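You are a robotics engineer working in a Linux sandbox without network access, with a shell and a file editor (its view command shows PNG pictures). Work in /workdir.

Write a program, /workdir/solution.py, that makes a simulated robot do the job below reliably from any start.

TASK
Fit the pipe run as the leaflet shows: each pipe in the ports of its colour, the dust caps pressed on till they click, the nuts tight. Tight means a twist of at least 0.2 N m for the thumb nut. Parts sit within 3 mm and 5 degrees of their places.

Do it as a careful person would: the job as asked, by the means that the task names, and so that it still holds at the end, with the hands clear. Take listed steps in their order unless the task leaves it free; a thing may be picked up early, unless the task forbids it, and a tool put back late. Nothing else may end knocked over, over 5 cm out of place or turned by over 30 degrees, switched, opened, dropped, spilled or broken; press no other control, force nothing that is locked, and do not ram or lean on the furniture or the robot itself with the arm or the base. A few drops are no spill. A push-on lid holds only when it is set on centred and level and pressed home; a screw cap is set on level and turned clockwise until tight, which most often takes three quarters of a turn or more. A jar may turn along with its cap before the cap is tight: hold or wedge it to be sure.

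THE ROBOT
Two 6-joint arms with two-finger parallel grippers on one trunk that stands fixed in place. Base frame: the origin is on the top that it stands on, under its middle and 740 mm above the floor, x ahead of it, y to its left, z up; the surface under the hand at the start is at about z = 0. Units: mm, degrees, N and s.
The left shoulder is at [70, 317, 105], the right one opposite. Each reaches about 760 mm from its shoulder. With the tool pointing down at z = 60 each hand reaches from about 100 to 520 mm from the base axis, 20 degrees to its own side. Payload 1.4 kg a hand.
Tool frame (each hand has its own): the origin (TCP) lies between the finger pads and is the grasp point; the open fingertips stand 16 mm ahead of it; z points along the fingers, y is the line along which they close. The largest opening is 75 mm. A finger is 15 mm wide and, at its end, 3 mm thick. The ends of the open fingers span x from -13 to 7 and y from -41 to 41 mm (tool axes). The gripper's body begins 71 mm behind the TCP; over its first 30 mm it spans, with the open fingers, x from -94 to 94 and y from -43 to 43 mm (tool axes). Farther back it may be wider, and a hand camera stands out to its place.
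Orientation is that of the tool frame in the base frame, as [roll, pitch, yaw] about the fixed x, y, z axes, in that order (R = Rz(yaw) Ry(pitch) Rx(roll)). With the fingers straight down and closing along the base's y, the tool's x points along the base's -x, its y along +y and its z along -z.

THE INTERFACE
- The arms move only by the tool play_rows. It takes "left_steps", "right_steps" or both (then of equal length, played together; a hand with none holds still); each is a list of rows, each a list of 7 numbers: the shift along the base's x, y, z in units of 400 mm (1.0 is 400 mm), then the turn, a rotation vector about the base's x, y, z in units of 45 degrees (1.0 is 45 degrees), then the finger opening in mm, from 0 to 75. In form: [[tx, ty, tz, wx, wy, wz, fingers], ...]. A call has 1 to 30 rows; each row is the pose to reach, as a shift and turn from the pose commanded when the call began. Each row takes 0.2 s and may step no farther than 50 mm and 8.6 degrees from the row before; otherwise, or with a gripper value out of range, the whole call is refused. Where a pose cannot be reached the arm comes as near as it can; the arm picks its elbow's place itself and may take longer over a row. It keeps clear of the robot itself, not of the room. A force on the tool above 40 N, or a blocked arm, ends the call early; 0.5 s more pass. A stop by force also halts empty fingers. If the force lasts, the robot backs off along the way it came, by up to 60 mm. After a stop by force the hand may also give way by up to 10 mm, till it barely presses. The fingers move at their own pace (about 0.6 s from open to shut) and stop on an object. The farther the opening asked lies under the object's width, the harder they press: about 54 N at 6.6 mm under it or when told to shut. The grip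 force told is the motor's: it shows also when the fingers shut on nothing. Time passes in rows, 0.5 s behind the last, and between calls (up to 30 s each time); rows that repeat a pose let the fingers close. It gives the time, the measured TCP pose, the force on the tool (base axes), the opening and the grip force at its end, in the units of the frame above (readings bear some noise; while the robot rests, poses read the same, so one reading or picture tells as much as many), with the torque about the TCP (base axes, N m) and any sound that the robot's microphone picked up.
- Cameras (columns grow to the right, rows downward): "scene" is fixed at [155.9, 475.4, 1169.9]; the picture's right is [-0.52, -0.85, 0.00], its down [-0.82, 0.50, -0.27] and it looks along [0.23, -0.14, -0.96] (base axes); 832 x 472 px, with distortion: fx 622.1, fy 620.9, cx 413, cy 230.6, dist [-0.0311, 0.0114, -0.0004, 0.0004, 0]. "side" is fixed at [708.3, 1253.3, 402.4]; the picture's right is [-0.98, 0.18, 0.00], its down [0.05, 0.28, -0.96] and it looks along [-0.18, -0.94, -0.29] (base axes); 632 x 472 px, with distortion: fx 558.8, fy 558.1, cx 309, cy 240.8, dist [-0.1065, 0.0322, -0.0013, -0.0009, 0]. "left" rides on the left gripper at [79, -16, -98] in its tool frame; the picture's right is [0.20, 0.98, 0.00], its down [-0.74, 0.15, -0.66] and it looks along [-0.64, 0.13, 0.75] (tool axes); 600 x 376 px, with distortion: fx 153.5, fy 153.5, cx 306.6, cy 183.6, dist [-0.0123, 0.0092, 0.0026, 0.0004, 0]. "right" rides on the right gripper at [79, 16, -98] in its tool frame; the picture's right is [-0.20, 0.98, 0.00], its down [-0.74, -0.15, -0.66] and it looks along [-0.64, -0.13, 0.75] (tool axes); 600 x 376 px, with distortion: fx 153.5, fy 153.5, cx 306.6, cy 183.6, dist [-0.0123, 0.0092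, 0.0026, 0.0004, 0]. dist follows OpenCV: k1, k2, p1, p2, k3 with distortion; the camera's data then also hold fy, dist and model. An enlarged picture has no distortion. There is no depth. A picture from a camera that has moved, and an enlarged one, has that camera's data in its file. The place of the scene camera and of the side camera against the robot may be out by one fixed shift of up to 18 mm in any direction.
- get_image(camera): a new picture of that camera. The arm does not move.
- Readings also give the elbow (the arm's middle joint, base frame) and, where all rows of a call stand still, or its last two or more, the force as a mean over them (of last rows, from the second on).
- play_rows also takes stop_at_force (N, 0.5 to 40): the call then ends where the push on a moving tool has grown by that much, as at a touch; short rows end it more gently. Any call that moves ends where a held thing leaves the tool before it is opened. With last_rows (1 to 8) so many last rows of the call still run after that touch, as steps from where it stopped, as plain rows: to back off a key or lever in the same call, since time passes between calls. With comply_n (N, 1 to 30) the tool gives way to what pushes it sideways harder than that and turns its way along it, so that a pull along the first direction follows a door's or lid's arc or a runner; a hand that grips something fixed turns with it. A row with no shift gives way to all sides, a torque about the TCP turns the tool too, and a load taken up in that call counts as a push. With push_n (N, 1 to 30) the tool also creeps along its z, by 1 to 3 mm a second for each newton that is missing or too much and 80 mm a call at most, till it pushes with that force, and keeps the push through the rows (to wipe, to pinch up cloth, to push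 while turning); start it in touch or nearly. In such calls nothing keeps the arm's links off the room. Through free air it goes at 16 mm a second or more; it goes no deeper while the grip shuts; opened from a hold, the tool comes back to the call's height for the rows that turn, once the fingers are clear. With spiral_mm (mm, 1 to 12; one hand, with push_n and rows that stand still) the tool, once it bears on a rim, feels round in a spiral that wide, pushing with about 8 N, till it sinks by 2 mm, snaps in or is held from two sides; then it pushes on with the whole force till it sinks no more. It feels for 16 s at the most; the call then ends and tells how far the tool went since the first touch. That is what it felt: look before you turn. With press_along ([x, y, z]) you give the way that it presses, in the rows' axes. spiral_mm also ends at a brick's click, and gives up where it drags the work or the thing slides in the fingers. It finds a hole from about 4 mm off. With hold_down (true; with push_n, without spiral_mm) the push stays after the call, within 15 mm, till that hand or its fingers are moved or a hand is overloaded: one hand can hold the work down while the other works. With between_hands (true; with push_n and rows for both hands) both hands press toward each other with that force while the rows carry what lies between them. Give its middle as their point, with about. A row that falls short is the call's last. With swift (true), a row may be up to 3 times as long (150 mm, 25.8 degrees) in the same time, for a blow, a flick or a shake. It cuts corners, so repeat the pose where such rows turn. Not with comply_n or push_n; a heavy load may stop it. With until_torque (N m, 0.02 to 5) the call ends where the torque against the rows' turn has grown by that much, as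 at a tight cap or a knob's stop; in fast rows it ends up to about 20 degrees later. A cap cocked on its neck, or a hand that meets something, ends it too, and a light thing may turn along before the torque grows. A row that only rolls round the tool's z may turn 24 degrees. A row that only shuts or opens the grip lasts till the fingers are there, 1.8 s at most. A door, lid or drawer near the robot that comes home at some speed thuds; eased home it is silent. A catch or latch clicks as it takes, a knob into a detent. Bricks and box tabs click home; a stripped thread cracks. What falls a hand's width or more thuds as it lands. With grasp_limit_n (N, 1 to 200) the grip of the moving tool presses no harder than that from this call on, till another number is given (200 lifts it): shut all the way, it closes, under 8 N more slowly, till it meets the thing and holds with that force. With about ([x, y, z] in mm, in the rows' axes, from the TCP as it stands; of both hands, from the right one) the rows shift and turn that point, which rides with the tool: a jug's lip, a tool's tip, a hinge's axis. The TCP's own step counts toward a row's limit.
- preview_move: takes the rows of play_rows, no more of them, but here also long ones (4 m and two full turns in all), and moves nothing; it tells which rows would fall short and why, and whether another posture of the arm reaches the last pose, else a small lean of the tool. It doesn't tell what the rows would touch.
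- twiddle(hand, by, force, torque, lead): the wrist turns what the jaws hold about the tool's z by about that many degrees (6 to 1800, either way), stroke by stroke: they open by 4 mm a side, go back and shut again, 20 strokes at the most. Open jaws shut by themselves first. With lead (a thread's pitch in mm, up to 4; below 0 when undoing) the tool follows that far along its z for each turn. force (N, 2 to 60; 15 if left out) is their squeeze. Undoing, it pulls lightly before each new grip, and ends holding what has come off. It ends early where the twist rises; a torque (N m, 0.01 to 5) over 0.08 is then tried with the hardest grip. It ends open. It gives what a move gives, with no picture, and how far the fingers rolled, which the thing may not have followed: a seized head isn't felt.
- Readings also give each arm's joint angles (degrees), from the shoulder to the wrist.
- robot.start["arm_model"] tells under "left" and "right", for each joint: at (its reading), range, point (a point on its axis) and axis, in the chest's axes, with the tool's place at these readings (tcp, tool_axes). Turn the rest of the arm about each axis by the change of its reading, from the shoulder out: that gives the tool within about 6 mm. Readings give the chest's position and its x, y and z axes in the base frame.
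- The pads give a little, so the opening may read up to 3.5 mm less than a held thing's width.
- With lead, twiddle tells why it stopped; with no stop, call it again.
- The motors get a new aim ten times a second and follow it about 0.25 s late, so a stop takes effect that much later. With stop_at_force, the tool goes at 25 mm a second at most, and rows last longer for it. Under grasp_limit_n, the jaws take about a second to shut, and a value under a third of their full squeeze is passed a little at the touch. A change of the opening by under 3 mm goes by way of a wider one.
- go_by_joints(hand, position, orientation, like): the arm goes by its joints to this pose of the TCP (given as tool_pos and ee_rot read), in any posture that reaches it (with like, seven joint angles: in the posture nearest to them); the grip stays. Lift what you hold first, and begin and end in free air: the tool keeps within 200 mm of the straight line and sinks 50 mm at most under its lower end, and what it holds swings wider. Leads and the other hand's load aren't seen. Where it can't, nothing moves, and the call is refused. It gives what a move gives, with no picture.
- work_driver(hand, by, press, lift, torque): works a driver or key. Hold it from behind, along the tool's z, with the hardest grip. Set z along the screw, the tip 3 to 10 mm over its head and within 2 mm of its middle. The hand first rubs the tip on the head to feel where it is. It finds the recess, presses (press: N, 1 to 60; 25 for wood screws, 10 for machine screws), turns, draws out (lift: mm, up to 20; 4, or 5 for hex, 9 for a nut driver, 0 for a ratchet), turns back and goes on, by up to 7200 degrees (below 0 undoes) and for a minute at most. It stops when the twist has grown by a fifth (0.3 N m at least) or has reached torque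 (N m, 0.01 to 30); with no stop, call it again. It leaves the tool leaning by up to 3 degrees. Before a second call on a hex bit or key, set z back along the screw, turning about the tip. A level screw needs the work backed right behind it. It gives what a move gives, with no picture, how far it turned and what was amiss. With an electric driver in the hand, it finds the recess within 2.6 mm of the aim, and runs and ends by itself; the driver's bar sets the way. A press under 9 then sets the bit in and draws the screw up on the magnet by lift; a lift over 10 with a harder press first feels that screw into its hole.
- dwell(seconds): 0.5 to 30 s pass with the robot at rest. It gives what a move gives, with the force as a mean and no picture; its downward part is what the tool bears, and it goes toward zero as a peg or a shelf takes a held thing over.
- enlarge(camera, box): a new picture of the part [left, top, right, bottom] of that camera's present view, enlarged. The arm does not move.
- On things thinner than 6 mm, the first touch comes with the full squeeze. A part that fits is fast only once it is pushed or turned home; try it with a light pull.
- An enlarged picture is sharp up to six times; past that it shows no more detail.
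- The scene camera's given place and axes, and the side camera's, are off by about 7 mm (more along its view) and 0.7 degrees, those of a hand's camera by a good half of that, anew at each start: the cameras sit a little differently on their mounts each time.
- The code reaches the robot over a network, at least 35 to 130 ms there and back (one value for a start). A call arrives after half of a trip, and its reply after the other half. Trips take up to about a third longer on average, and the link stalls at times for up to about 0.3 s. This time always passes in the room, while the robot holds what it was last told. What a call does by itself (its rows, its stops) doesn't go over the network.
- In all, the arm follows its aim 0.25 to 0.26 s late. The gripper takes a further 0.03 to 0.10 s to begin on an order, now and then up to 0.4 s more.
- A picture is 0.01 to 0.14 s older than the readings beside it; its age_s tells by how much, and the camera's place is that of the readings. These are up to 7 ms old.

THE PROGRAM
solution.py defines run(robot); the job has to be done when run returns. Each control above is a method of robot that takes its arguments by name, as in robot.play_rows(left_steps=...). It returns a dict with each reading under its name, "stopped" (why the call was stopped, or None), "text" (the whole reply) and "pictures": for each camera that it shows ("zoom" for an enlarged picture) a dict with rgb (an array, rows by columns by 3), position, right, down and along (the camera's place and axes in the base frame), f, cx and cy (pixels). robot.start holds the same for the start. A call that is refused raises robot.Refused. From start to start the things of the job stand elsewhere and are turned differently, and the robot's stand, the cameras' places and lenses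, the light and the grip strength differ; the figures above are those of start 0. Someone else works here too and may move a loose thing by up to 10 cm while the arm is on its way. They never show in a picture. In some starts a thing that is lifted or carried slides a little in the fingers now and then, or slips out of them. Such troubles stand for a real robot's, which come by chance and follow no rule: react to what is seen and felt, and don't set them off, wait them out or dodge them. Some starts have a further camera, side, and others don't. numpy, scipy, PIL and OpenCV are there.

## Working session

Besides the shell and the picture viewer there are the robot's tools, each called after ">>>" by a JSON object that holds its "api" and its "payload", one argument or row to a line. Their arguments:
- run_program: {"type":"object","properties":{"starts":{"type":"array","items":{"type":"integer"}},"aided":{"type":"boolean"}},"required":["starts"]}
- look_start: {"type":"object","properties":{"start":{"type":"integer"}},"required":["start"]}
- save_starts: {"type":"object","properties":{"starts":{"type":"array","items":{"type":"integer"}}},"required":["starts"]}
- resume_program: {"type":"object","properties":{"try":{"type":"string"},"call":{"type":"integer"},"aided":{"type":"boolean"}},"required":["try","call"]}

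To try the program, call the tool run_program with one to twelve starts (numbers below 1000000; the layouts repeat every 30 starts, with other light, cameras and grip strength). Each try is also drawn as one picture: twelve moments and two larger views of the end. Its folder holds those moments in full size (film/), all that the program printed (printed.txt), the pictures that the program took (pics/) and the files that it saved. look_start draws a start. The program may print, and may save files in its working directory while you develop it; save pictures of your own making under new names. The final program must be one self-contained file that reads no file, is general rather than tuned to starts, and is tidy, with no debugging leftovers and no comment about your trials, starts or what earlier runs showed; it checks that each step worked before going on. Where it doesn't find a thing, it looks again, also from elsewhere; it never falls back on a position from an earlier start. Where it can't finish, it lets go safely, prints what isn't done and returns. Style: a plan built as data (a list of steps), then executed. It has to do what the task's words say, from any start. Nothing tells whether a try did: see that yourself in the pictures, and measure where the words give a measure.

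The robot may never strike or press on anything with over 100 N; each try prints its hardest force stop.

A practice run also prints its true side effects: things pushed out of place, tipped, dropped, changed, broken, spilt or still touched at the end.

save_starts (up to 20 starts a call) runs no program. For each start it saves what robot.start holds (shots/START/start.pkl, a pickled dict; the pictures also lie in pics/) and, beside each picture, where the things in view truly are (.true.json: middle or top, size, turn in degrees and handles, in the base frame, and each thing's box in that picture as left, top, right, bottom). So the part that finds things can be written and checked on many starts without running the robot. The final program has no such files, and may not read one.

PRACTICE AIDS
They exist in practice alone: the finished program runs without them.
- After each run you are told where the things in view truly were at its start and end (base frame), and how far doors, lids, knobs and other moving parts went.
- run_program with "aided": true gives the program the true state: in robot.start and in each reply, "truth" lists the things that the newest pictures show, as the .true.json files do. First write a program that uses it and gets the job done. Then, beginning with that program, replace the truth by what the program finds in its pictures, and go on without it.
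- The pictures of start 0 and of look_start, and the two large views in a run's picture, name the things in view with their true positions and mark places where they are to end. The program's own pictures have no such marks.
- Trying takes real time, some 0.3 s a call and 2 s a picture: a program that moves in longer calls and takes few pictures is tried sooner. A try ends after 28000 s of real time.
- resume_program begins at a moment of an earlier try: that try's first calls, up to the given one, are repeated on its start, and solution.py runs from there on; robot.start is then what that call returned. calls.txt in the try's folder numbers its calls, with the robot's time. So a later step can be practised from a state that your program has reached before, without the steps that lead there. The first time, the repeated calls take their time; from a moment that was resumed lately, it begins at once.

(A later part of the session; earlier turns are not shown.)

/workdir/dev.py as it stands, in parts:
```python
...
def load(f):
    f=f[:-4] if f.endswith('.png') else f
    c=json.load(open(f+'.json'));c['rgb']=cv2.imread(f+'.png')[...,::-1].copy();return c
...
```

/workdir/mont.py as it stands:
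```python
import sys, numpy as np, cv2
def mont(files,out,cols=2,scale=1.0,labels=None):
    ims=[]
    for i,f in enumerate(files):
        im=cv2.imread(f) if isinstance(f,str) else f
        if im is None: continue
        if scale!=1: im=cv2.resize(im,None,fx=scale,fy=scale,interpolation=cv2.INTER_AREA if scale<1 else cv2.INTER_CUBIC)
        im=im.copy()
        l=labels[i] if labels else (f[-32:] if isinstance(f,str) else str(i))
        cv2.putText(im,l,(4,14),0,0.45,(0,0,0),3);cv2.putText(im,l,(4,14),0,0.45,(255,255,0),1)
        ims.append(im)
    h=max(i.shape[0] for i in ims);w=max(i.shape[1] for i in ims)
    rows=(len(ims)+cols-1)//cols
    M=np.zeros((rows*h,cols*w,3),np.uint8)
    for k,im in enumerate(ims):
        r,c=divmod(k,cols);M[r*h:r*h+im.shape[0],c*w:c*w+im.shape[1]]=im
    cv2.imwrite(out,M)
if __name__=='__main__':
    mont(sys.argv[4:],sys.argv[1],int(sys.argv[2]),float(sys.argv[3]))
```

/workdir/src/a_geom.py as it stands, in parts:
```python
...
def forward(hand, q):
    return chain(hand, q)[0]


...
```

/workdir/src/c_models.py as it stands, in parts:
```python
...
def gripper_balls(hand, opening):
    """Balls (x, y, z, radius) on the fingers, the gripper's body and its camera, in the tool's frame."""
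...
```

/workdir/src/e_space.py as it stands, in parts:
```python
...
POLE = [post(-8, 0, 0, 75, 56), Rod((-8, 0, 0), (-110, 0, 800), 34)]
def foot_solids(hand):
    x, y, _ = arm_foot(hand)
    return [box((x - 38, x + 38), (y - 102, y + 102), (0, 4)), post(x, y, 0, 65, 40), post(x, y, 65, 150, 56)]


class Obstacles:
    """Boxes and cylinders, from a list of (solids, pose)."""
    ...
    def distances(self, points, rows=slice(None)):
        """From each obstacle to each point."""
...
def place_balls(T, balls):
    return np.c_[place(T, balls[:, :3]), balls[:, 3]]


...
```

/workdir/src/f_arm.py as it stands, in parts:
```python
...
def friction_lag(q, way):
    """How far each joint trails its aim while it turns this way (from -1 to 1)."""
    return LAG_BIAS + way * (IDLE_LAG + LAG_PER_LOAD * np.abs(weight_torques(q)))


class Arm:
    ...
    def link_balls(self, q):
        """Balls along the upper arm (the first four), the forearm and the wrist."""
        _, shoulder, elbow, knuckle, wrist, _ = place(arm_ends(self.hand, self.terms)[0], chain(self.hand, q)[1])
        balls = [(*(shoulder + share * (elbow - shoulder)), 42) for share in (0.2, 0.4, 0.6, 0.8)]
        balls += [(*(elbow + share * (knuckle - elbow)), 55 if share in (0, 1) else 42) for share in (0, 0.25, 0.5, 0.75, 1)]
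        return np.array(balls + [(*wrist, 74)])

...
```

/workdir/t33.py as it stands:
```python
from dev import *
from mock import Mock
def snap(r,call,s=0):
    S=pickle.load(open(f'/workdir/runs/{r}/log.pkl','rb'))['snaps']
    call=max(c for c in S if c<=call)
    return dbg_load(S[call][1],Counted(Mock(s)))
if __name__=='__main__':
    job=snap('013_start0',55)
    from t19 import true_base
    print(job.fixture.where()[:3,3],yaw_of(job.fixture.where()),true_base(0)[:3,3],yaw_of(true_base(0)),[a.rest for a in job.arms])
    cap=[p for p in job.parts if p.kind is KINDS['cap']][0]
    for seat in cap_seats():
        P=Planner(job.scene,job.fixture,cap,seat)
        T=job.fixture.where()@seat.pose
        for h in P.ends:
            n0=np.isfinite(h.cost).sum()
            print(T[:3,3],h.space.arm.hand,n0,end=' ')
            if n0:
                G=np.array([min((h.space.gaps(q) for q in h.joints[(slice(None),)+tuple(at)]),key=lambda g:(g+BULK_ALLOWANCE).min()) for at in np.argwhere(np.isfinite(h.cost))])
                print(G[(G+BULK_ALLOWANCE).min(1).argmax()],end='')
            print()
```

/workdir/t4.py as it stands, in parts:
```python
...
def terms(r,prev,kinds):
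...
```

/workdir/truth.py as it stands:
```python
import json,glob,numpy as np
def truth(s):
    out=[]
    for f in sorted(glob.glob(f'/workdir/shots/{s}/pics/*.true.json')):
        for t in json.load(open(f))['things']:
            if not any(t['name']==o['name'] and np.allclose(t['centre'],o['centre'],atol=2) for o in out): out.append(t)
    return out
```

>>> {"api": "run_program", "payload": {
  "starts": [0,2,3,4,6,8,11,13,15,16,17,19]
}}

```text
start 0: the program ran to its end; ended at 274 s after 224 calls; force stops 0; side effects: none; picture: runs/014_start0/film.png
truly, at the start (base frame, mm): red banded pipe middle [626.0, 333.0, 23.0], turned -127.0 degrees; yellow banded pipe middle [681.0, 480.0, 27.0], turned -45.0 degrees; blue banded pipe middle [707.0, 506.0, 27.0], turned -45.0 degrees; green banded pipe middle [786.0, 585.0, 39.0], turned -45.0 degrees; purple banded pipe middle [759.0, 559.0, 39.0], turned -45.0 degrees; black clamp block middle [348.0, 188.0, 9.0], turned -140.0 degrees; black clamp block middle [371.0, -112.0, 9.0], turned -158.0 degrees; brown clamp block middle [196.0, 65.0, 12.0], turned 42.0 degrees; brown clamp block middle [371.0, 70.0, 12.0], turned -133.0 degrees; cream clamp block middle [190.0, 269.0, 8.0], turned 30.0 degrees; cream clamp block middle [443.0, 135.0, 8.0], turned 135.0 degrees; thumb nut middle [260.0, 416.0, 10.0], turned -60.0 degrees; thumb nut middle [307.0, -171.0, 10.0], turned -145.0 degrees; thumb nut middle [135.0, -69.0, 10.0], turned 145.0 degrees; thumb nut middle [252.0, 134.0, 10.0], turned -100.0 degrees; dust cap middle [122.0, 374.0, 9.0], turned -9.0 degrees
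truly, at the end (base frame, mm): red banded pipe middle [626.0, 333.0, 23.0], turned -127.0 degrees; yellow banded pipe middle [681.0, 480.0, 27.0], turned -45.0 degrees; blue banded pipe middle [707.0, 506.0, 27.0], turned -45.0 degrees; green banded pipe middle [786.0, 585.0, 39.0], turned -45.0 degrees; purple banded pipe middle [759.0, 559.0, 39.0], turned -45.0 degrees; black clamp block middle [348.0, 188.0, 9.0], turned -140.0 degrees; black clamp block middle [371.0, -112.0, 9.0], turned -158.0 degrees; brown clamp block middle [196.0, 65.0, 12.0], turned 42.0 degrees; brown clamp block middle [371.0, 70.0, 12.0], turned -133.0 degrees; cream clamp block middle [190.0, 269.0, 8.0], turned 30.0 degrees; cream clamp block middle [443.0, 135.0, 8.0], turned 135.0 degrees; thumb nut middle [260.0, 416.0, 10.0], turned -60.0 degrees; thumb nut middle [307.0, -171.0, 10.0], turned -145.0 degrees; thumb nut middle [135.0, -69.0, 10.0], turned 145.0 degrees; thumb nut middle [252.0, 134.0, 10.0], turned -100.0 degrees; dust cap middle [122.0, 374.0, 9.0], turned -9.0 degrees
Stopped, since the left arm was stopped: out of reach.
Not done: press the dust caps on; lay the black blocks; plug in the short pipes; lay the brown blocks; plug in the long pipes; lay the cream blocks; tighten the thumb nuts.
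1 274.4 100 604 8

start 2: the program ran to its end; ended at 1929 s after 1099 calls; force stops 0; side effects: none; picture: runs/014_start2/film.png
truly, at the start (base frame, mm): red banded pipe middle [342.0, 95.0, 27.0], turned 0.0 degrees; yellow banded pipe middle [343.0, -41.0, 23.0], turned 174.0 degrees; blue banded pipe middle [342.0, 58.0, 27.0], turned 0.0 degrees; green banded pipe middle [342.0, 169.0, 39.0], turned 0.0 degrees; purple banded pipe middle [342.0, 132.0, 39.0], turned 0.0 degrees; black clamp block middle [204.0, -662.0, 9.0], turned -88.0 degrees; black clamp block middle [416.0, -499.0, 9.0], turned -28.0 degrees; brown clamp block middle [218.0, -466.0, 12.0], turned 45.0 degrees; brown clamp block middle [544.0, -615.0, 12.0], turned -39.0 degrees; cream clamp block middle [140.0, -561.0, 8.0], turned -99.0 degrees; cream clamp block middle [312.0, -510.0, 8.0], turned -8.0 degrees; thumb nut middle [454.0, -640.0, 10.0], turned 44.0 degrees; thumb nut middle [416.0, -760.0, 10.0], turned 134.0 degrees; thumb nut middle [322.0, -639.0, 10.0], turned -77.0 degrees; thumb nut middle [432.0, -325.0, 10.0], turned 32.0 degrees; dust cap middle [384.0, -704.0, 9.0], turned 5.0 degrees
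truly, at the end (base frame, mm): red banded pipe middle [277.0, -220.0, 43.0], turned 90.0 degrees; yellow banded pipe middle [307.0, -220.0, 43.0], turned -90.0 degrees; blue banded pipe middle [337.0, -220.0, 43.0], turned -90.0 degrees; green banded pipe middle [292.0, -220.0, 55.0], turned -90.0 degrees; purple banded pipe middle [323.0, -220.0, 55.0], turned -90.0 degrees; black clamp block middle [307.0, -176.0, 49.0], turned -90.0 degrees; black clamp block middle [307.0, -265.0, 49.0], turned 90.0 degrees; brown clamp block middle [307.0, -176.0, 70.0], turned 90.0 degrees; brown clamp block middle [307.0, -265.0, 70.0], turned -90.0 degrees; cream clamp block middle [307.0, -175.0, 90.0], turned -90.0 degrees; cream clamp block middle [307.0, -265.0, 90.0], turned 90.0 degrees; thumb nut middle [251.0, -175.0, 108.0], turned 109.0 degrees; thumb nut middle [251.0, -265.0, 108.0], turned 158.0 degrees; thumb nut middle [363.0, -265.0, 108.0], turned -38.0 degrees; thumb nut middle [363.0, -175.0, 108.0], turned -3.0 degrees; dust cap middle [246.0, -72.0, 43.0], turned 105.0 degrees
The pipe run is fitted.
19 1929.1 246 3046 1

start 3: the program ran to its end; ended at 585 s after 448 calls; force stops 0; side effects: none; picture: runs/014_start3/film.png
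truly, at the start (base frame, mm): red banded pipe middle [429.0, 243.0, 23.0], turned 163.0 degrees; yellow banded pipe middle [257.0, -54.0, 25.0], turned -156.0 degrees; blue banded pipe middle [342.0, 58.0, 27.0], turned 0.0 degrees; green banded pipe middle [342.0, 169.0, 39.0], turned 0.0 degrees; purple banded pipe middle [342.0, 132.0, 39.0], turned 0.0 degrees; black clamp block middle [261.0, -469.0, 9.0], turned -110.0 degrees; black clamp block middle [320.0, -590.0, 9.0], turned 180.0 degrees; brown clamp block middle [101.0, -427.0, 12.0], turned -104.0 degrees; brown clamp block middle [450.0, -532.0, 12.0], turned -94.0 degrees; cream clamp block middle [143.0, -569.0, 8.0], turned 20.0 degrees; cream clamp block middle [507.0, -653.0, 8.0], turned -149.0 degrees; thumb nut middle [414.0, -707.0, 10.0], turned 152.0 degrees; thumb nut middle [342.0, -706.0, 10.0], turned 92.0 degrees; thumb nut middle [182.0, -286.0, 10.0], turned -157.0 degrees; thumb nut middle [422.0, -400.0, 10.0], turned -28.0 degrees; dust cap middle [152.0, -674.0, 9.0], turned 24.0 degrees
truly, at the end (base frame, mm): red banded pipe middle [429.0, 243.0, 23.0], turned 163.0 degrees; yellow banded pipe middle [251.0, -39.0, 6.0], turned -167.0 degrees; blue banded pipe middle [342.0, 58.0, 27.0], turned 0.0 degrees; green banded pipe middle [342.0, 169.0, 39.0], turned 0.0 degrees; purple banded pipe middle [342.0, 132.0, 39.0], turned 0.0 degrees; black clamp block middle [306.0, -176.0, 49.0], turned -90.0 degrees; black clamp block middle [306.0, -265.0, 49.0], turned -90.0 degrees; brown clamp block middle [101.0, -427.0, 12.0], turned -104.0 degrees; brown clamp block middle [450.0, -532.0, 12.0], turned -94.0 degrees; cream clamp block middle [143.0, -569.0, 8.0],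 turned 20.0 degrees; cream clamp block middle [507.0, -653.0, 8.0], turned -149.0 degrees; thumb nut middle [414.0, -707.0, 10.0], turned 152.0 degrees; thumb nut middle [342.0, -706.0, 10.0], turned 92.0 degrees; thumb nut middle [182.0, -286.0, 10.0], turned -157.0 degrees; thumb nut middle [422.0, -400.0, 10.0], turned -28.0 degrees; dust cap middle [246.0, -72.0, 43.0], turned -156.0 degrees
Stopped, since something is in the way of the fingers at the yellow pipe.
Not done: plug in the short pipes; lay the brown blocks; plug in the long pipes; lay the cream blocks; tighten the thumb nuts.
6 585.0 158 1081 8

start 4: the program ran to its end; ended at 1361 s after 884 calls; force stops 0; side effects: none; picture: runs/014_start4/film.png
truly, at the start (base frame, mm): red banded pipe middle [400.0, 440.0, 23.0], turned -157.0 degrees; yellow banded pipe middle [366.0, 108.0, 25.0], turned -49.0 degrees; blue banded pipe middle [342.0, 258.0, 27.0], turned 0.0 degrees; green banded pipe middle [342.0, 369.0, 39.0], turned 0.0 degrees; purple banded pipe middle [342.0, 332.0, 39.0], turned 0.0 degrees; black clamp block middle [230.0, -251.0, 9.0], turned -86.0 degrees; black clamp block middle [421.0, -255.0, 9.0], turned -92.0 degrees; brown clamp block middle [291.0, -303.0, 12.0], turned -87.0 degrees; brown clamp block middle [260.0, -544.0, 12.0], turned 100.0 degrees; cream clamp block middle [256.0, -360.0, 8.0], turned -83.0 degrees; cream clamp block middle [539.0, -336.0, 8.0], turned -98.0 degrees; thumb nut middle [169.0, 21.0, 10.0], turned -19.0 degrees; thumb nut middle [17.0, -194.0, 10.0], turned 24.0 degrees; thumb nut middle [310.0, -437.0, 10.0], turned 13.0 degrees; thumb nut middle [81.0, -426.0, 10.0], turned -161.0 degrees; dust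 cap middle [419.0, -307.0, 9.0], turned 57.0 degrees
truly, at the end (base frame, mm): red banded pipe middle [277.0, -19.0, 43.0], turned 90.0 degrees; yellow banded pipe middle [307.0, -20.0, 43.0], turned -90.0 degrees; blue banded pipe middle [337.0, -19.0, 43.0], turned -90.0 degrees; green banded pipe middle [292.0, -21.0, 55.0], turned -90.0 degrees; purple banded pipe middle [322.0, -20.0, 55.0], turned -90.0 degrees; black clamp block middle [307.0, -66.0, 49.0], turned -90.0 degrees; black clamp block middle [307.0, 24.0, 49.0], turned -90.0 degrees; brown clamp block middle [308.0, 24.0, 70.0], turned -90.0 degrees; brown clamp block middle [308.0, -66.0, 70.0], turned 90.0 degrees; cream clamp block middle [308.0, 25.0, 90.0], turned -90.0 degrees; cream clamp block middle [307.0, -66.0, 90.0], turned -90.0 degrees; thumb nut middle [363.0, 25.0, 108.0], turned 4.0 degrees; thumb nut middle [17.0, -194.0, 10.0], turned 24.0 degrees; thumb nut middle [310.0, -437.0, 10.0], turned 13.0 degrees; thumb nut middle [81.0, -426.0, 10.0], turned -161.0 degrees; dust cap middle [246.0, -168.0, 43.0], turned 96.0 degrees
Stopped, since the right arm was stopped: out of reach.
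Not done: tighten the thumb nuts.
16 1361.3 225 2137 8

start 6: the program ran to its end; ended at 1304 s after 889 calls; force stops 0; side effects: none; picture: runs/014_start6/film.png
truly, at the start (base frame, mm): red banded pipe middle [342.0, 445.0, 27.0], turned 0.0 degrees; yellow banded pipe middle [323.0, 621.0, 23.0], turned 159.0 degrees; blue banded pipe middle [280.0, 315.0, 23.0], turned -178.0 degrees; green banded pipe middle [342.0, 519.0, 39.0], turned 0.0 degrees; purple banded pipe middle [342.0, 482.0, 39.0], turned 0.0 degrees; black clamp block middle [265.0, -93.0, 9.0], turned -85.0 degrees; black clamp block middle [434.0, -109.0, 9.0], turned -91.0 degrees; brown clamp block middle [355.0, -412.0, 12.0], turned -113.0 degrees; brown clamp block middle [455.0, -157.0, 12.0], turned 87.0 degrees; cream clamp block middle [261.0, -190.0, 8.0], turned 79.0 degrees; cream clamp block middle [529.0, -209.0, 8.0], turned -91.0 degrees; thumb nut middle [165.0, -36.0, 10.0], turned -35.0 degrees; thumb nut middle [380.0, -286.0, 10.0], turned 28.0 degrees; thumb nut middle [634.0, -202.0, 10.0], turned 5.0 degrees; thumb nut middle [57.0, -160.0, 10.0], turned -105.0 degrees; dust cap middle [503.0, -273.0, 9.0], turned -122.0 degrees
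truly, at the end (base frame, mm): red banded pipe middle [277.0, 129.0, 43.0], turned -90.0 degrees; yellow banded pipe middle [307.0, 129.0, 43.0], turned 90.0 degrees; blue banded pipe middle [337.0, 131.0, 43.0], turned 90.0 degrees; green banded pipe middle [292.0, 130.0, 55.0], turned -90.0 degrees; purple banded pipe middle [322.0, 130.0, 55.0], turned -90.0 degrees; black clamp block middle [307.0, 175.0, 49.0], turned -90.0 degrees; black clamp block middle [307.0, 84.0, 49.0], turned -90.0 degrees; brown clamp block middle [308.0, 84.0, 70.0], turned -90.0 degrees; brown clamp block middle [307.0, 176.0, 70.0], turned 90.0 degrees; cream clamp block middle [307.0, 176.0, 90.0], turned 90.0 degrees; cream clamp block middle [307.0, 84.0, 90.0], turned -90.0 degrees; thumb nut middle [363.0, 175.0, 108.0], turned -7.0 degrees; thumb nut middle [380.0, -286.0, 10.0], turned 28.0 degrees; thumb nut middle [634.0, -202.0, 10.0], turned 5.0 degrees; thumb nut middle [57.0, -160.0, 10.0], turned -105.0 degrees; dust cap middle [246.0, -18.0, 43.0], turned -173.0 degrees
Stopped, since the left arm was stopped: out of reach.
Not done: tighten the thumb nuts.
16 1304.3 224 2121 6

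start 8: the program ran to its end; ended at 2021 s after 1110 calls; force stops 0; side effects: none; picture: runs/014_start8/film.png
truly, at the start (base frame, mm): red banded pipe middle [342.0, 395.0, 27.0], turned 0.0 degrees; yellow banded pipe middle [342.0, 321.0, 27.0], turned 0.0 degrees; blue banded pipe middle [342.0, 358.0, 27.0], turned 0.0 degrees; green banded pipe middle [342.0, 469.0, 39.0], turned 0.0 degrees; purple banded pipe middle [342.0, 432.0, 39.0], turned 0.0 degrees; black clamp block middle [265.0, -149.0, 9.0], turned -90.0 degrees; black clamp block middle [422.0, -166.0, 9.0], turned -86.0 degrees; brown clamp block middle [189.0, -197.0, 12.0], turned -94.0 degrees; brown clamp block middle [412.0, -352.0, 12.0], turned -111.0 degrees; cream clamp block middle [343.0, -528.0, 8.0], turned -112.0 degrees; cream clamp block middle [490.0, -237.0, 8.0], turned -96.0 degrees; thumb nut middle [234.0, -411.0, 10.0], turned 113.0 degrees; thumb nut middle [586.0, -170.0, 10.0], turned -9.0 degrees; thumb nut middle [300.0, -366.0, 10.0], turned 46.0 degrees; thumb nut middle [173.0, -372.0, 10.0], turned -38.0 degrees; dust cap middle [304.0, -192.0, 9.0], turned 69.0 degrees
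truly, at the end (base frame, mm): red banded pipe middle [277.0, 80.0, 43.0], turned -90.0 degrees; yellow banded pipe middle [307.0, 79.0, 43.0], turned -90.0 degrees; blue banded pipe middle [337.0, 80.0, 43.0], turned -90.0 degrees; green banded pipe middle [292.0, 80.0, 55.0], turned -90.0 degrees; purple banded pipe middle [322.0, 80.0, 55.0], turned -90.0 degrees; black clamp block middle [307.0, 125.0, 49.0], turned 90.0 degrees; black clamp block middle [307.0, 34.0, 49.0], turned -90.0 degrees; brown clamp block middle [307.0, 124.0, 70.0], turned -90.0 degrees; brown clamp block middle [307.0, 34.0, 70.0], turned -90.0 degrees; cream clamp block middle [307.0, 125.0, 90.0], turned -90.0 degrees; cream clamp block middle [307.0, 35.0, 90.0], turned -91.0 degrees; thumb nut middle [363.0, 35.0, 108.0], turned -165.0 degrees; thumb nut middle [251.0, 35.0, 108.0], turned -57.0 degrees; thumb nut middle [363.0, 125.0, 108.0], turned 111.0 degrees; thumb nut middle [251.0, 125.0, 108.0], turned 132.0 degrees; dust cap middle [246.0, 228.0, 43.0], turned 138.0 degrees
The pipe run is fitted.
19 2021.0 248 3069 2

start 11: the program ran to its end; ended at 1873 s after 1074 calls; force stops 0; side effects: none; picture: runs/014_start11/film.png
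truly, at the start (base frame, mm): red banded pipe middle [331.0, 858.0, 23.0], turned 22.0 degrees; yellow banded pipe middle [241.0, 496.0, 25.0], turned 53.0 degrees; blue banded pipe middle [342.0, 658.0, 27.0], turned 0.0 degrees; green banded pipe middle [342.0, 769.0, 39.0], turned 0.0 degrees; purple banded pipe middle [342.0, 732.0, 39.0], turned 0.0 degrees; black clamp block middle [261.0, 143.0, 9.0], turned -89.0 degrees; black clamp block middle [446.0, 139.0, 9.0], turned -89.0 degrees; brown clamp block middle [36.0, 136.0, 12.0], turned -131.0 degrees; brown clamp block middle [447.0, 97.0, 12.0], turned -91.0 degrees; cream clamp block middle [214.0, 13.0, 8.0], turned -14.0 degrees; cream clamp block middle [409.0, -45.0, 8.0], turned 95.0 degrees; thumb nut middle [321.0, -117.0, 10.0], turned -31.0 degrees; thumb nut middle [176.0, -101.0, 10.0], turned 115.0 degrees; thumb nut middle [585.0, 14.0, 10.0], turned 141.0 degrees; thumb nut middle [185.0, 283.0, 10.0], turned -3.0 degrees; dust cap middle [180.0, 237.0, 9.0], turned 118.0 degrees
truly, at the end (base frame, mm): red banded pipe middle [277.0, 380.0, 43.0], turned 90.0 degrees; yellow banded pipe middle [307.0, 380.0, 43.0], turned 90.0 degrees; blue banded pipe middle [337.0, 380.0, 43.0], turned -90.0 degrees; green banded pipe middle [292.0, 381.0, 55.0], turned 90.0 degrees; purple banded pipe middle [322.0, 381.0, 55.0], turned 90.0 degrees; black clamp block middle [307.0, 425.0, 49.0], turned -90.0 degrees; black clamp block middle [306.0, 335.0, 49.0], turned -90.0 degrees; brown clamp block middle [307.0, 425.0, 70.0], turned -90.0 degrees; brown clamp block middle [307.0, 335.0, 70.0], turned -90.0 degrees; cream clamp block middle [307.0, 425.0, 90.0], turned 90.0 degrees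; cream clamp block middle [307.0, 335.0, 90.0], turned 90.0 degrees; thumb nut middle [363.0, 335.0, 108.0], turned 37.0 degrees; thumb nut middle [363.0, 425.0, 108.0], turned -160.0 degrees; thumb nut middle [251.0, 335.0, 108.0], turned 120.0 degrees; thumb nut middle [251.0, 425.0, 108.0], turned 100.0 degrees; dust cap middle [368.0, 528.0, 43.0], turned 116.0 degrees
The pipe run is fitted.
19 1873.0 232 2840 2

start 13: the program ran to its end; ended at 395 s after 345 calls; force stops 0; side effects: pipe cap is still touched; picture: runs/014_start13/film.png
truly, at the start (base frame, mm): red banded pipe middle [253.0, 309.0, 25.0], turned -134.0 degrees; yellow banded pipe middle [342.0, 421.0, 27.0], turned 0.0 degrees; blue banded pipe middle [342.0, 458.0, 27.0], turned 0.0 degrees; green banded pipe middle [342.0, 569.0, 39.0], turned 0.0 degrees; purple banded pipe middle [342.0, 532.0, 39.0], turned 0.0 degrees; black clamp block middle [101.0, 22.0, 9.0], turned -153.0 degrees; black clamp block middle [375.0, -72.0, 9.0], turned -167.0 degrees; brown clamp block middle [256.0, -107.0, 12.0], turned -85.0 degrees; brown clamp block middle [502.0, -118.0, 12.0], turned -89.0 degrees; cream clamp block middle [28.0, -134.0, 8.0], turned -81.0 degrees; cream clamp block middle [425.0, -337.0, 8.0], turned -4.0 degrees; thumb nut middle [242.0, -165.0, 10.0], turned 130.0 degrees; thumb nut middle [351.0, -309.0, 10.0], turned 172.0 degrees; thumb nut middle [284.0, -298.0, 10.0], turned 94.0 degrees; thumb nut middle [524.0, -252.0, 10.0], turned 12.0 degrees; dust cap middle [133.0, -133.0, 9.0], turned -49.0 degrees
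truly, at the end (base frame, mm): red banded pipe middle [253.0, 309.0, 25.0], turned -134.0 degrees; yellow banded pipe middle [342.0, 421.0, 27.0], turned 0.0 degrees; blue banded pipe middle [342.0, 458.0, 27.0], turned 0.0 degrees; green banded pipe middle [342.0, 569.0, 39.0], turned 0.0 degrees; purple banded pipe middle [342.0, 532.0, 39.0], turned 0.0 degrees; black clamp block middle [101.0, 22.0, 9.0], turned -153.0 degrees; black clamp block middle [375.0, -72.0, 9.0], turned -167.0 degrees; brown clamp block middle [256.0, -107.0, 12.0], turned -85.0 degrees; brown clamp block middle [502.0, -118.0, 12.0], turned -89.0 degrees; cream clamp block middle [28.0, -134.0, 8.0], turned -81.0 degrees; cream clamp block middle [425.0, -337.0, 8.0], turned -4.0 degrees; thumb nut middle [242.0, -165.0, 10.0], turned 130.0 degrees; thumb nut middle [351.0, -309.0, 10.0], turned 172.0 degrees; thumb nut middle [284.0, -298.0, 10.0], turned 94.0 degrees; thumb nut middle [524.0, -252.0, 10.0], turned 12.0 degrees; dust cap middle [368.0, 328.0, 43.0], turned -50.0 degrees
Stopped, since the left arm was stopped: out of reach.
While standing back: the left arm was stopped: out of reach.
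Not done: press the dust caps on; lay the black blocks; plug in the short pipes; lay the brown blocks; plug in the long pipes; lay the cream blocks; tighten the thumb nuts.
2 394.7 112 904 8

start 15: the program ran to its end; ended at 511 s after 360 calls; force stops 0; side effects: none; picture: runs/014_start15/film.png
truly, at the start (base frame, mm): red banded pipe middle [342.0, 595.0, 27.0], turned 0.0 degrees; yellow banded pipe middle [331.0, 456.0, 25.0], turned -21.0 degrees; blue banded pipe middle [305.0, 746.0, 23.0], turned 154.0 degrees; green banded pipe middle [342.0, 669.0, 39.0], turned 0.0 degrees; purple banded pipe middle [342.0, 632.0, 39.0], turned 0.0 degrees; black clamp block middle [58.0, 152.0, 9.0], turned -115.0 degrees; black clamp block middle [272.0, -234.0, 9.0], turned -90.0 degrees; brown clamp block middle [155.0, -6.0, 12.0], turned 93.0 degrees; brown clamp block middle [500.0, -6.0, 12.0], turned -102.0 degrees; cream clamp block middle [311.0, -48.0, 8.0], turned -92.0 degrees; cream clamp block middle [405.0, -230.0, 8.0], turned -33.0 degrees; thumb nut middle [320.0, 10.0, 10.0], turned 149.0 degrees; thumb nut middle [143.0, -183.0, 10.0], turned 119.0 degrees; thumb nut middle [83.0, -111.0, 10.0], turned -68.0 degrees; thumb nut middle [388.0, 18.0, 10.0], turned -89.0 degrees; dust cap middle [171.0, -98.0, 9.0], turned -144.0 degrees
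truly, at the end (base frame, mm): red banded pipe middle [342.0, 595.0, 27.0], turned 0.0 degrees; yellow banded pipe middle [330.0, 462.0, 26.0], turned -12.0 degrees; blue banded pipe middle [305.0, 746.0, 23.0], turned 154.0 degrees; green banded pipe middle [342.0, 669.0, 39.0], turned 0.0 degrees; purple banded pipe middle [342.0, 632.0, 39.0], turned 0.0 degrees; black clamp block middle [58.0, 152.0, 9.0], turned -115.0 degrees; black clamp block middle [272.0, -234.0, 9.0], turned -90.0 degrees; brown clamp block middle [155.0, -6.0, 12.0], turned 93.0 degrees; brown clamp block middle [500.0, -6.0, 12.0], turned -102.0 degrees; cream clamp block middle [311.0, -48.0, 8.0], turned -92.0 degrees; cream clamp block middle [405.0, -230.0, 8.0], turned -33.0 degrees; thumb nut middle [320.0, 10.0, 10.0], turned 149.0 degrees; thumb nut middle [143.0, -183.0, 10.0], turned 119.0 degrees; thumb nut middle [83.0, -111.0, 10.0], turned -68.0 degrees; thumb nut middle [388.0, 18.0, 10.0], turned -89.0 degrees; dust cap middle [368.0, 132.0, 43.0], turned -34.0 degrees
Stopped, since the left arm was stopped: out of reach.
Not done: lay the black blocks; plug in the short pipes; lay the brown blocks; plug in the long pipes; lay the cream blocks; tighten the thumb nuts.
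4 510.5 124 929 8

start 16: the program ran to its end; ended at 1861 s after 1129 calls; force stops 5, the hardest at 50 N; side effects: none; picture: runs/014_start16/film.png
truly, at the start (base frame, mm): red banded pipe middle [342.0, 395.0, 27.0], turned 0.0 degrees; yellow banded pipe middle [238.0, 249.0, 25.0], turned -169.0 degrees; blue banded pipe middle [342.0, 358.0, 27.0], turned 0.0 degrees; green banded pipe middle [342.0, 469.0, 39.0], turned 0.0 degrees; purple banded pipe middle [342.0, 432.0, 39.0], turned 0.0 degrees; black clamp block middle [150.0, -77.0, 9.0], turned -138.0 degrees; black clamp block middle [423.0, -148.0, 9.0], turned -90.0 degrees; brown clamp block middle [266.0, -239.0, 12.0], turned -87.0 degrees; brown clamp block middle [401.0, -247.0, 12.0], turned -151.0 degrees; cream clamp block middle [378.0, -478.0, 8.0], turned 6.0 degrees; cream clamp block middle [541.0, -347.0, 8.0], turned -161.0 degrees; thumb nut middle [167.0, -294.0, 10.0], turned 122.0 degrees; thumb nut middle [314.0, -429.0, 10.0], turned 103.0 degrees; thumb nut middle [439.0, -18.0, 10.0], turned -161.0 degrees; thumb nut middle [-6.0, -198.0, 10.0], turned -6.0 degrees; dust cap middle [233.0, -318.0, 9.0], turned 88.0 degrees
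truly, at the end (base frame, mm): red banded pipe middle [277.0, 80.0, 43.0], turned -90.0 degrees; yellow banded pipe middle [307.0, 80.0, 43.0], turned 90.0 degrees; blue banded pipe middle [337.0, 80.0, 43.0], turned -90.0 degrees; green banded pipe middle [292.0, 80.0, 55.0], turned -90.0 degrees; purple banded pipe middle [322.0, 81.0, 55.0], turned -90.0 degrees; black clamp block middle [307.0, 126.0, 49.0], turned -90.0 degrees; black clamp block middle [307.0, 34.0, 49.0], turned -90.0 degrees; brown clamp block middle [308.0, 35.0, 70.0], turned -90.0 degrees; brown clamp block middle [308.0, 124.0, 70.0], turned -90.0 degrees; cream clamp block middle [307.0, 126.0, 90.0], turned 90.0 degrees; cream clamp block middle [307.0, 35.0, 90.0], turned -90.0 degrees; thumb nut middle [167.0, -294.0, 10.0], turned 122.0 degrees; thumb nut middle [363.0, 35.0, 108.0], turned 166.0 degrees; thumb nut middle [363.0, 125.0, 108.0], turned -145.0 degrees; thumb nut middle [-6.0, -198.0, 10.0], turned -6.0 degrees; dust cap middle [368.0, -68.0, 43.0], turned 148.0 degrees
Stopped, since the right arm was stopped: stopped in row 1 (right hand): the force on the tool passed its limit at 40 N (the readings are from after the stop) (hand on the robot's body); the commanded pose is now the measured one.
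Not done: tighten the thumb nuts.
17 1861.3 285 2642 9

start 17: the program ran to its end; ended at 960 s after 649 calls; force stops 0; side effects: none; picture: runs/014_start17/film.png
truly, at the start (base frame, mm): red banded pipe middle [342.0, 395.0, 27.0], turned 0.0 degrees; yellow banded pipe middle [342.0, 321.0, 27.0], turned 0.0 degrees; blue banded pipe middle [342.0, 358.0, 27.0], turned 0.0 degrees; green banded pipe middle [342.0, 469.0, 39.0], turned 0.0 degrees; purple banded pipe middle [342.0, 432.0, 39.0], turned 0.0 degrees; black clamp block middle [217.0, -468.0, 9.0], turned 141.0 degrees; black clamp block middle [419.0, 15.0, 9.0], turned 5.0 degrees; brown clamp block middle [55.0, -150.0, 12.0], turned -162.0 degrees; brown clamp block middle [329.0, -135.0, 12.0], turned 101.0 degrees; cream clamp block middle [393.0, -235.0, 8.0], turned -73.0 degrees; cream clamp block middle [310.0, -353.0, 8.0], turned 92.0 degrees; thumb nut middle [279.0, -233.0, 10.0], turned 11.0 degrees; thumb nut middle [208.0, -135.0, 10.0], turned -154.0 degrees; thumb nut middle [209.0, -379.0, 10.0], turned 95.0 degrees; thumb nut middle [520.0, -350.0, 10.0], turned -30.0 degrees; dust cap middle [150.0, -1.0, 9.0], turned 100.0 degrees
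truly, at the end (base frame, mm): red banded pipe middle [277.0, 79.0, 43.0], turned -90.0 degrees; yellow banded pipe middle [307.0, 79.0, 43.0], turned -90.0 degrees; blue banded pipe middle [337.0, 80.0, 43.0], turned -90.0 degrees; green banded pipe middle [342.0, 469.0, 39.0], turned 0.0 degrees; purple banded pipe middle [342.0, 432.0, 39.0], turned 0.0 degrees; black clamp block middle [307.0, 124.0, 49.0], turned 90.0 degrees; black clamp block middle [307.0, 36.0, 49.0], turned 90.0 degrees; brown clamp block middle [55.0, -150.0, 12.0], turned -162.0 degrees; brown clamp block middle [307.0, 125.0, 70.0], turned 90.0 degrees; cream clamp block middle [393.0, -235.0, 8.0], turned -73.0 degrees; cream clamp block middle [310.0, -353.0, 8.0], turned 92.0 degrees; thumb nut middle [279.0, -233.0, 10.0], turned 11.0 degrees; thumb nut middle [208.0, -135.0, 10.0], turned -154.0 degrees; thumb nut middle [209.0, -379.0, 10.0], turned 95.0 degrees; thumb nut middle [520.0, -350.0, 10.0], turned -30.0 degrees; dust cap middle [368.0, 228.0, 43.0], turned 158.0 degrees
Stopped, since the brown block is not where it was.
Not done: lay the brown blocks; plug in the long pipes; lay the cream blocks; tighten the thumb nuts.
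10 959.6 225 1581 9

start 19: the program ran to its end; ended at 2113 s after 1246 calls; force stops 0; side effects: none; picture: runs/014_start19/film.png
truly, at the start (base frame, mm): red banded pipe middle [342.0, 395.0, 27.0], turned 0.0 degrees; yellow banded pipe middle [342.0, 321.0, 27.0], turned 0.0 degrees; blue banded pipe middle [342.0, 358.0, 27.0], turned 0.0 degrees; green banded pipe middle [342.0, 469.0, 39.0], turned 0.0 degrees; purple banded pipe middle [342.0, 432.0, 39.0], turned 0.0 degrees; black clamp block middle [426.0, 2.0, 9.0], turned -1.0 degrees; black clamp block middle [545.0, -305.0, 9.0], turned -119.0 degrees; brown clamp block middle [149.0, -61.0, 12.0], turned -40.0 degrees; brown clamp block middle [492.0, -180.0, 12.0], turned -95.0 degrees; cream clamp block middle [212.0, -192.0, 8.0], turned -47.0 degrees; cream clamp block middle [422.0, -500.0, 8.0], turned -58.0 degrees; thumb nut middle [104.0, -154.0, 10.0], turned -16.0 degrees; thumb nut middle [164.0, -388.0, 10.0], turned -77.0 degrees; thumb nut middle [527.0, -416.0, 10.0], turned -52.0 degrees; thumb nut middle [243.0, -278.0, 10.0], turned 9.0 degrees; dust cap middle [382.0, -300.0, 9.0], turned 21.0 degrees
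truly, at the end (base frame, mm): red banded pipe middle [278.0, 80.0, 43.0], turned -90.0 degrees; yellow banded pipe middle [308.0, 81.0, 43.0], turned -90.0 degrees; blue banded pipe middle [338.0, 80.0, 43.0], turned -90.0 degrees; green banded pipe middle [293.0, 79.0, 55.0], turned -90.0 degrees; purple banded pipe middle [322.0, 80.0, 55.0], turned -90.0 degrees; black clamp block middle [308.0, 126.0, 49.0], turned 90.0 degrees; black clamp block middle [308.0, 34.0, 49.0], turned -90.0 degrees; brown clamp block middle [308.0, 125.0, 70.0], turned 90.0 degrees; brown clamp block middle [308.0, 34.0, 70.0], turned -90.0 degrees; cream clamp block middle [307.0, 125.0, 90.0], turned 89.0 degrees; cream clamp block middle [307.0, 34.0, 90.0], turned -90.0 degrees; thumb nut middle [363.0, 125.0, 108.0], turned -20.0 degrees; thumb nut middle [251.0, 125.0, 108.0], turned 73.0 degrees; thumb nut middle [251.0, 35.0, 108.0], turned -25.0 degrees; thumb nut middle [363.0, 35.0, 108.0], turned 4.0 degrees; dust cap middle [368.0, -68.0, 43.0], turned 120.0 degrees
The pipe run is fitted.
19 2113.3 265 3098 4
```

```bash
cd /workdir
cat > t34.py <<'E'
import pickle,glob,re,sys
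import numpy as np
np.set_printoptions(precision=0,suppress=True,linewidth=200)
for f in sorted(glob.glob(f'runs/{sys.argv[1]}_start*/log.pkl')):
    L=pickle.load(open(f,'rb'));n=0
    for p in L['plays']:
        for l in p['text'].splitlines():
            if re.search('leant|out of reach|force on|blocked',l):
                n+=1
                if n<4: print(f[5:-8],p['call'],p['h'][0],l[-120:],p['q'],p['aim'])
E
python3 t34.py 014
```

```text
014_start0 93 l h, approached as far as the arm can: row 1 (row 1: the arm would meet the robot's body; short by 7.0 mm and 1.0 degrees) [ 59. -29. 140.  73.  -1.  36.] [ 58. -27. 146.  65.   0.  37.]
014_start0 108 l h, approached as far as the arm can: row 2 (row 2: the arm would meet the robot's body; short by 8.0 mm and 0.0 degrees) [ 59. -29. 141.  71.  -1.  35.] [ 58. -27. 146.  65.   0.  37.]
014_start0 125 l h, approached as far as the arm can: row 2 (row 2: the arm would meet the robot's body; short by 5.0 mm and 0.0 degrees) [ 58. -29. 141.  71.  -1.  36.] [ 59. -27. 146.  65.   0.  36.]
014_start11 1047 l ed as far as the arm can: row 1 (row 1: the arm can't take that pose from this posture; short by 0.0 mm and 3.0 degrees) [ -0. -14. 118.  76.  -1. -61.] [ -1. -15. 118.  77.  -1. -64.]
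014_start13 271 l h, approached as far as the arm can: row 5 (row 5: the arm would meet the robot's body; short by 8.0 mm and 0.0 degrees) [-66. -38. 154.  35.  13.  25.] [-66. -38. 156.  33.  13.  25.]
014_start13 281 l h, approached as far as the arm can: row 4 (row 4: the arm would meet the robot's body; short by 3.0 mm and 0.0 degrees) [-66. -39. 154.  36.  14.  25.] [-67. -38. 157.  32.  14.  26.]
014_start13 291 l h, approached as far as the arm can: row 4 (row 4: the arm would meet the robot's body; short by 5.0 mm and 0.0 degrees) [-66. -39. 154.  36.  14.  25.] [-67. -38. 157.  32.  14.  26.]
014_start15 244 l h, approached as far as the arm can: row 4 (row 4: the arm would meet the robot's body; short by 6.0 mm and 0.0 degrees) [-80. -22. 143.  57.   3.  58.] [-80. -21. 145.  54.   4.  58.]
014_start15 259 l h, approached as far as the arm can: row 4 (row 4: the arm would meet the robot's body; short by 8.0 mm and 0.0 degrees) [-80. -22. 143.  57.   3.  58.] [-80. -21. 145.  54.   4.  58.]
014_start15 274 l h, approached as far as the arm can: row 4 (row 4: the arm would meet the robot's body; short by 8.0 mm and 0.0 degrees) [-80. -22. 143.  57.   4.  58.] [-80. -21. 145.  54.   4.  58.]
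014_start16 960 r h, approached as far as the arm can: row 2 (row 2: the arm would meet the robot's body; short by 4.0 mm and 1.0 degrees) [114. -33. 145.  67.  21.  95.] [114. -32. 145.  68.  18.  94.]
014_start16 981 r h, approached as far as the arm can: row 2 (row 2: the arm would meet the robot's body; short by 4.0 mm and 2.0 degrees) [114. -32. 145.  67.  21.  95.] [114. -31. 145.  69.  19.  94.]
014_start16 1001 r h, approached as far as the arm can: row 2 (row 2: the arm would meet the robot's body; short by 8.0 mm and 3.0 degrees) [113. -32. 142.  71.  20.  96.] [113. -18. 146.  64.  24. 101.]
014_start19 838 l ed as far as the arm can: row 1 (row 1: the arm can't take that pose from this posture; short by 0.0 mm and 4.0 degrees) [-36.  19.  83.  78.  -1. -70.] [-36.  18.  84.  78.  -2. -73.]
014_start19 1103 l ed as far as the arm can: row 1 (row 1: the arm can't take that pose from this posture; short by 0.0 mm and 5.0 degrees) [-50.  -0. 106.  75.  -1. -65.] [-51.  -1. 107.  74.  -2. -68.]
014_start19 1219 l ed as far as the arm can: row 1 (row 1: the arm can't take that pose from this posture; short by 0.0 mm and 4.0 degrees) [-60.  12.  92.  76.  -1. -77.] [-61.  11.  93.  76.  -2. -80.]
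014_start2 865 r ed as far as the arm can: row 1 (row 1: the arm can't take that pose from this posture; short by 0.0 mm and 3.0 degrees) [ -1.  12.  92.  78.  -0. -68.] [ -1.  11.  93.  77.  -0. -71.]
014_start4 778 r h, approached as far as the arm can: row 4 (row 4: the arm would meet the robot's body; short by 9.0 mm and 0.0 degrees) [-77. -36. 138.  71.  -8. -47.] [-76. -37. 141.  68.  -9. -48.]
014_start4 792 r , approached as far as the arm can: row 4 (row 4: the arm would meet the robot's body; short by 10.0 mm and 0.0 degrees) [-76. -36. 138.  71.  -9. -48.] [-76. -36. 141.  68.  -8. -49.]
014_start4 805 r , approached as far as the arm can: row 4 (row 4: the arm would meet the robot's body; short by 10.0 mm and 0.0 degrees) [-76. -35. 138.  70.  -9. -48.] [-75. -36. 141.  68.  -8. -48.]
014_start6 834 l , approached as far as the arm can: row 1 (row 1: the arm would meet the robot's body; short by 16.0 mm and 2.0 degrees) [-87.  43.  56.  77.   1. 104.] [-86.  45.  63.  70.   2. 103.]
014_start6 838 l each, approached as far as the arm can: row 3 (row 3: the arm would meet the other arm; short by 9.0 mm and 0.0 degrees) [-87.  43.  53.  79.   1. 104.] [-87.  45.  47.  85.   1. 104.]
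014_start6 840 l each, approached as far as the arm can: row 2 (row 2: the arm would meet the other arm; short by 8.0 mm and 1.0 degrees) [-87.  43.  53.  80.   1. 104.] [-87.  46.  42.  88.   1. 104.]
```

```bash
cd /workdir; cat > t35.py <<'E'
from dev import *
from t33 import snap
import re
for f in sorted(glob.glob('runs/014_start*/log.pkl')):
    L=pickle.load(open(f,'rb'));last=None
    for p in L['plays']:
        m=re.search(r"would meet the (\w+)|hand on the (\w+)",p['text'])
        if m and (last is None or np.abs(last-p['q']).max()>4):
            last=p['q'];job=snap(f.split('/')[1],p['call'])
            a=[a for a in job.arms if a.hand==p['h']][0];o=[a for a in job.arms if a.hand!=p['h']][0];a.terms[:]=0;o.terms[:]=0
            q=p['q']+friction_lag(p['q'],.8*np.sign(p['aim']-p['q']))
            G=gripper_balls(a.hand,p['width']);B=np.vstack([place_balls(forward(a.hand,q),G),a.link_balls(q)]);names=[f'g{g[:3].round()}' for g in G]+[f'L{i}' for i in range(10)]
            out=[]
            for n,S in (('pole',POLE),('foot',foot_solids(a.hand)),('ofoot',foot_solids(o.hand))):
                d=Obstacles([(S,np.eye(4))]).distances(B[:,:3])-B[:,3];d[:,-10:-8]=999 if n=='foot' else d[:,-10:-8];i,j=np.unravel_index(d.argmin(),d.shape)
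                if d.min()<70: out.append(f'{n}{i} {d.min():.0f} {names[j]}')
            for n,C in (('own',a.link_balls(q)[:4]),('other',o.link_balls(o.rest))):
                BB=B[:-10] if n=='own' else B
                d=np.linalg.norm(C[:,None,:3]-BB[None,:,:3],axis=-1)-C[:,None,3]-BB[:,3];i,j=np.unravel_index(d.argmin(),d.shape)
                if d.min()<70: out.append(f'{n}{i} {d.min():.0f} {names[j]}')
            print(f[14:-8],p['call'],p['h'][0],m.group(0)[-12:],q.round(),forward(a.hand,q)[:3,3].round(),p['width'],out)
E
python3 t35.py; grep -E "TROUBLE|carry|plan " runs/014_start16/log.txt | tail -22 | cut -c1-190
```

```text
0 93 l et the robot [ 58. -29. 140.  72.  -0.  36.] [131. 365.  65.] 32.1 ['foot2 -3 g[  6.  50. -68.]', 'own0 18 g[  6.  50. -68.]']
13 271 l et the robot [-66. -38. 155.  35.  13.  25.] [152. 141.  26.] 17.1 ['foot2 12 g[  86.  -17. -106.]', 'own0 60 g[  86.  -17. -106.]']
15 244 l et the robot [-80. -22. 144.  56.   4.  58.] [ 60. 153.  28.] 35.9 ['pole0 54 g[  6. -50. -68.]', 'foot0 24 g[ 7. 21. 16.]', 'own0 62 g[  6.  50. -68.]']
16 960 r et the robot [115. -32. 145.  67.  20.  94.] [  -9. -189.   42.] 39.7 ['foot2 13 g[-18.  50. -68.]', 'own0 43 g[-29.  50. -68.]']
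16 1001 r et the robot [113. -32. 142.  70.  20.  97.] [  -8. -185.   54.] 39.4 ['foot2 16 g[-29.  50. -68.]', 'own0 41 g[-29.  50. -68.]']
16 1021 r et the robot [114. -33. 139.  76.  18.  96.] [   2. -192.   70.] 39.5 ['foot2 8 g[-29.  50. -68.]', 'own0 30 g[-29.  50. -68.]']
16 1067 r et the robot [114. -31. 145.  68.  20.  95.] [  -7. -188.   42.] 39.5 ['foot2 14 g[-18.  50. -68.]', 'own0 42 g[-29.  50. -68.]']
16 1087 r et the robot [113. -33. 139.  75.  18.  95.] [   2. -188.   69.] 39.5 ['foot2 10 g[-29.  50. -68.]', 'own0 33 g[-29.  50. -68.]']
4 778 r et the robot [-76. -37. 139.  70.  -9. -47.] [  94. -411.   78.] 39.9 ['foot2 1 g[  6. -50. -68.]', 'own0 27 g[  6. -50. -68.]']
6 834 l et the robot [-87.  44.  57.  76.   1. 104.] [  46. -180.   69.] 39.7 ['pole1 48 L5', 'foot2 59 L2', 'ofoot2 9 g[  6. -50. -68.]', 'other2 29 L9']
6 848 r et the robot [ 67. -33. 138.  76.  26.  91.] [  76. -174.   78.] 40.2 ['foot2 8 g[  6.  50. -68.]', 'own0 32 g[ -6.  50. -68.]']
6 864 l et the robot [-91.  33.  78.  48.  -5. -21.] [  56. -162.   58.] 39.5 ['pole1 28 L6', 'foot2 59 L2', 'ofoot2 5 g[-91.  47. -57.]', 'other0 31 g[-88.  50. -68.]']
6 878 l et the robot [-87.  44.  57.  77.   1. 103.] [  50. -177.   66.] 39.6 ['pole1 50 L5', 'foot2 59 L2', 'ofoot2 10 g[  6. -50. -68.]', 'other2 30 L9']
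[961 1528s] TROUBLE Trouble the right arm was stopped: out of reach
[972 1544s] plan thumb nut direct right 6.15 relay None
[972 1544s] carry right [  0. -20.   0.] [-3.08  0.   22.43] from [ -12. -204.    0.] to [245. 120.  98.]
[982 1566s] TROUBLE Trouble the right arm was stopped: out of reach
[992 1582s] plan thumb nut direct right 6.16 relay None
[992 1582s] carry right [  0. -20.   0.] [-3.08  0.   22.43] from [ -11. -203.    0.] to [245. 119.  98.]
[1002 1604s] TROUBLE Trouble the right arm was stopped: stopped in row 3 (right hand): the force on the tool passed its limit at 47 N (the readings are from after the stop) (hand on the robo
[1012 1620s] plan thumb nut direct right 6.16 relay None
[1012 1620s] carry right [  0. -20.   0.] [-3.08  0.   22.43] from [ -11. -203.   -0.] to [245. 120.  98.]
[1022 1642s] TROUBLE Trouble the right arm was stopped: stopped in row 3 (right hand): the force on the tool passed its limit at 50 N (the readings are from after the stop) (hand on the robo
[1037 1671s] plan thumb nut direct right 6.16 relay None
[1037 1671s] carry right [  0. -20.   0.] [-3.08  0.   22.43] from [ -11. -203.    0.] to [245. 120.  98.]
[1047 1693s] TROUBLE Trouble the right arm was stopped: stopped in row 2 (right hand): the force on the tool passed its limit at 45 N (the readings are from after the stop) (hand on the robo
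[1056 1712s] plan thumb nut direct right 6.17 relay None
[1056 1712s] carry right [  0. -20.   0.] [-3.08  0.   22.43] from [ -10. -200.   -0.] to [245. 120.  98.]
[1068 1738s] TROUBLE Trouble the right arm was stopped: out of reach
[1078 1754s] plan thumb nut direct right 6.16 relay None
[1078 1754s] carry right [  0. -20.   0.] [-3.08  0.   22.43] from [ -11. -203.   -0.] to [245. 120.  98.]
[1088 1776s] TROUBLE Trouble the right arm was stopped: stopped in row 2 (right hand): the force on the tool passed its limit at 45 N (the readings are from after the stop) (hand on the robo
[1103 1806s] plan thumb nut direct right 6.16 relay None
[1103 1806s] carry right [  0. -20.   0.] [-3.08  0.   22.43] from [ -11. -203.   -0.] to [245. 120.  98.]
[1112 1825s] TROUBLE Trouble the right arm was stopped: stopped in row 1 (right hand): the force on the tool passed its limit at 40 N (the readings are from after the stop) (hand on the robo
```

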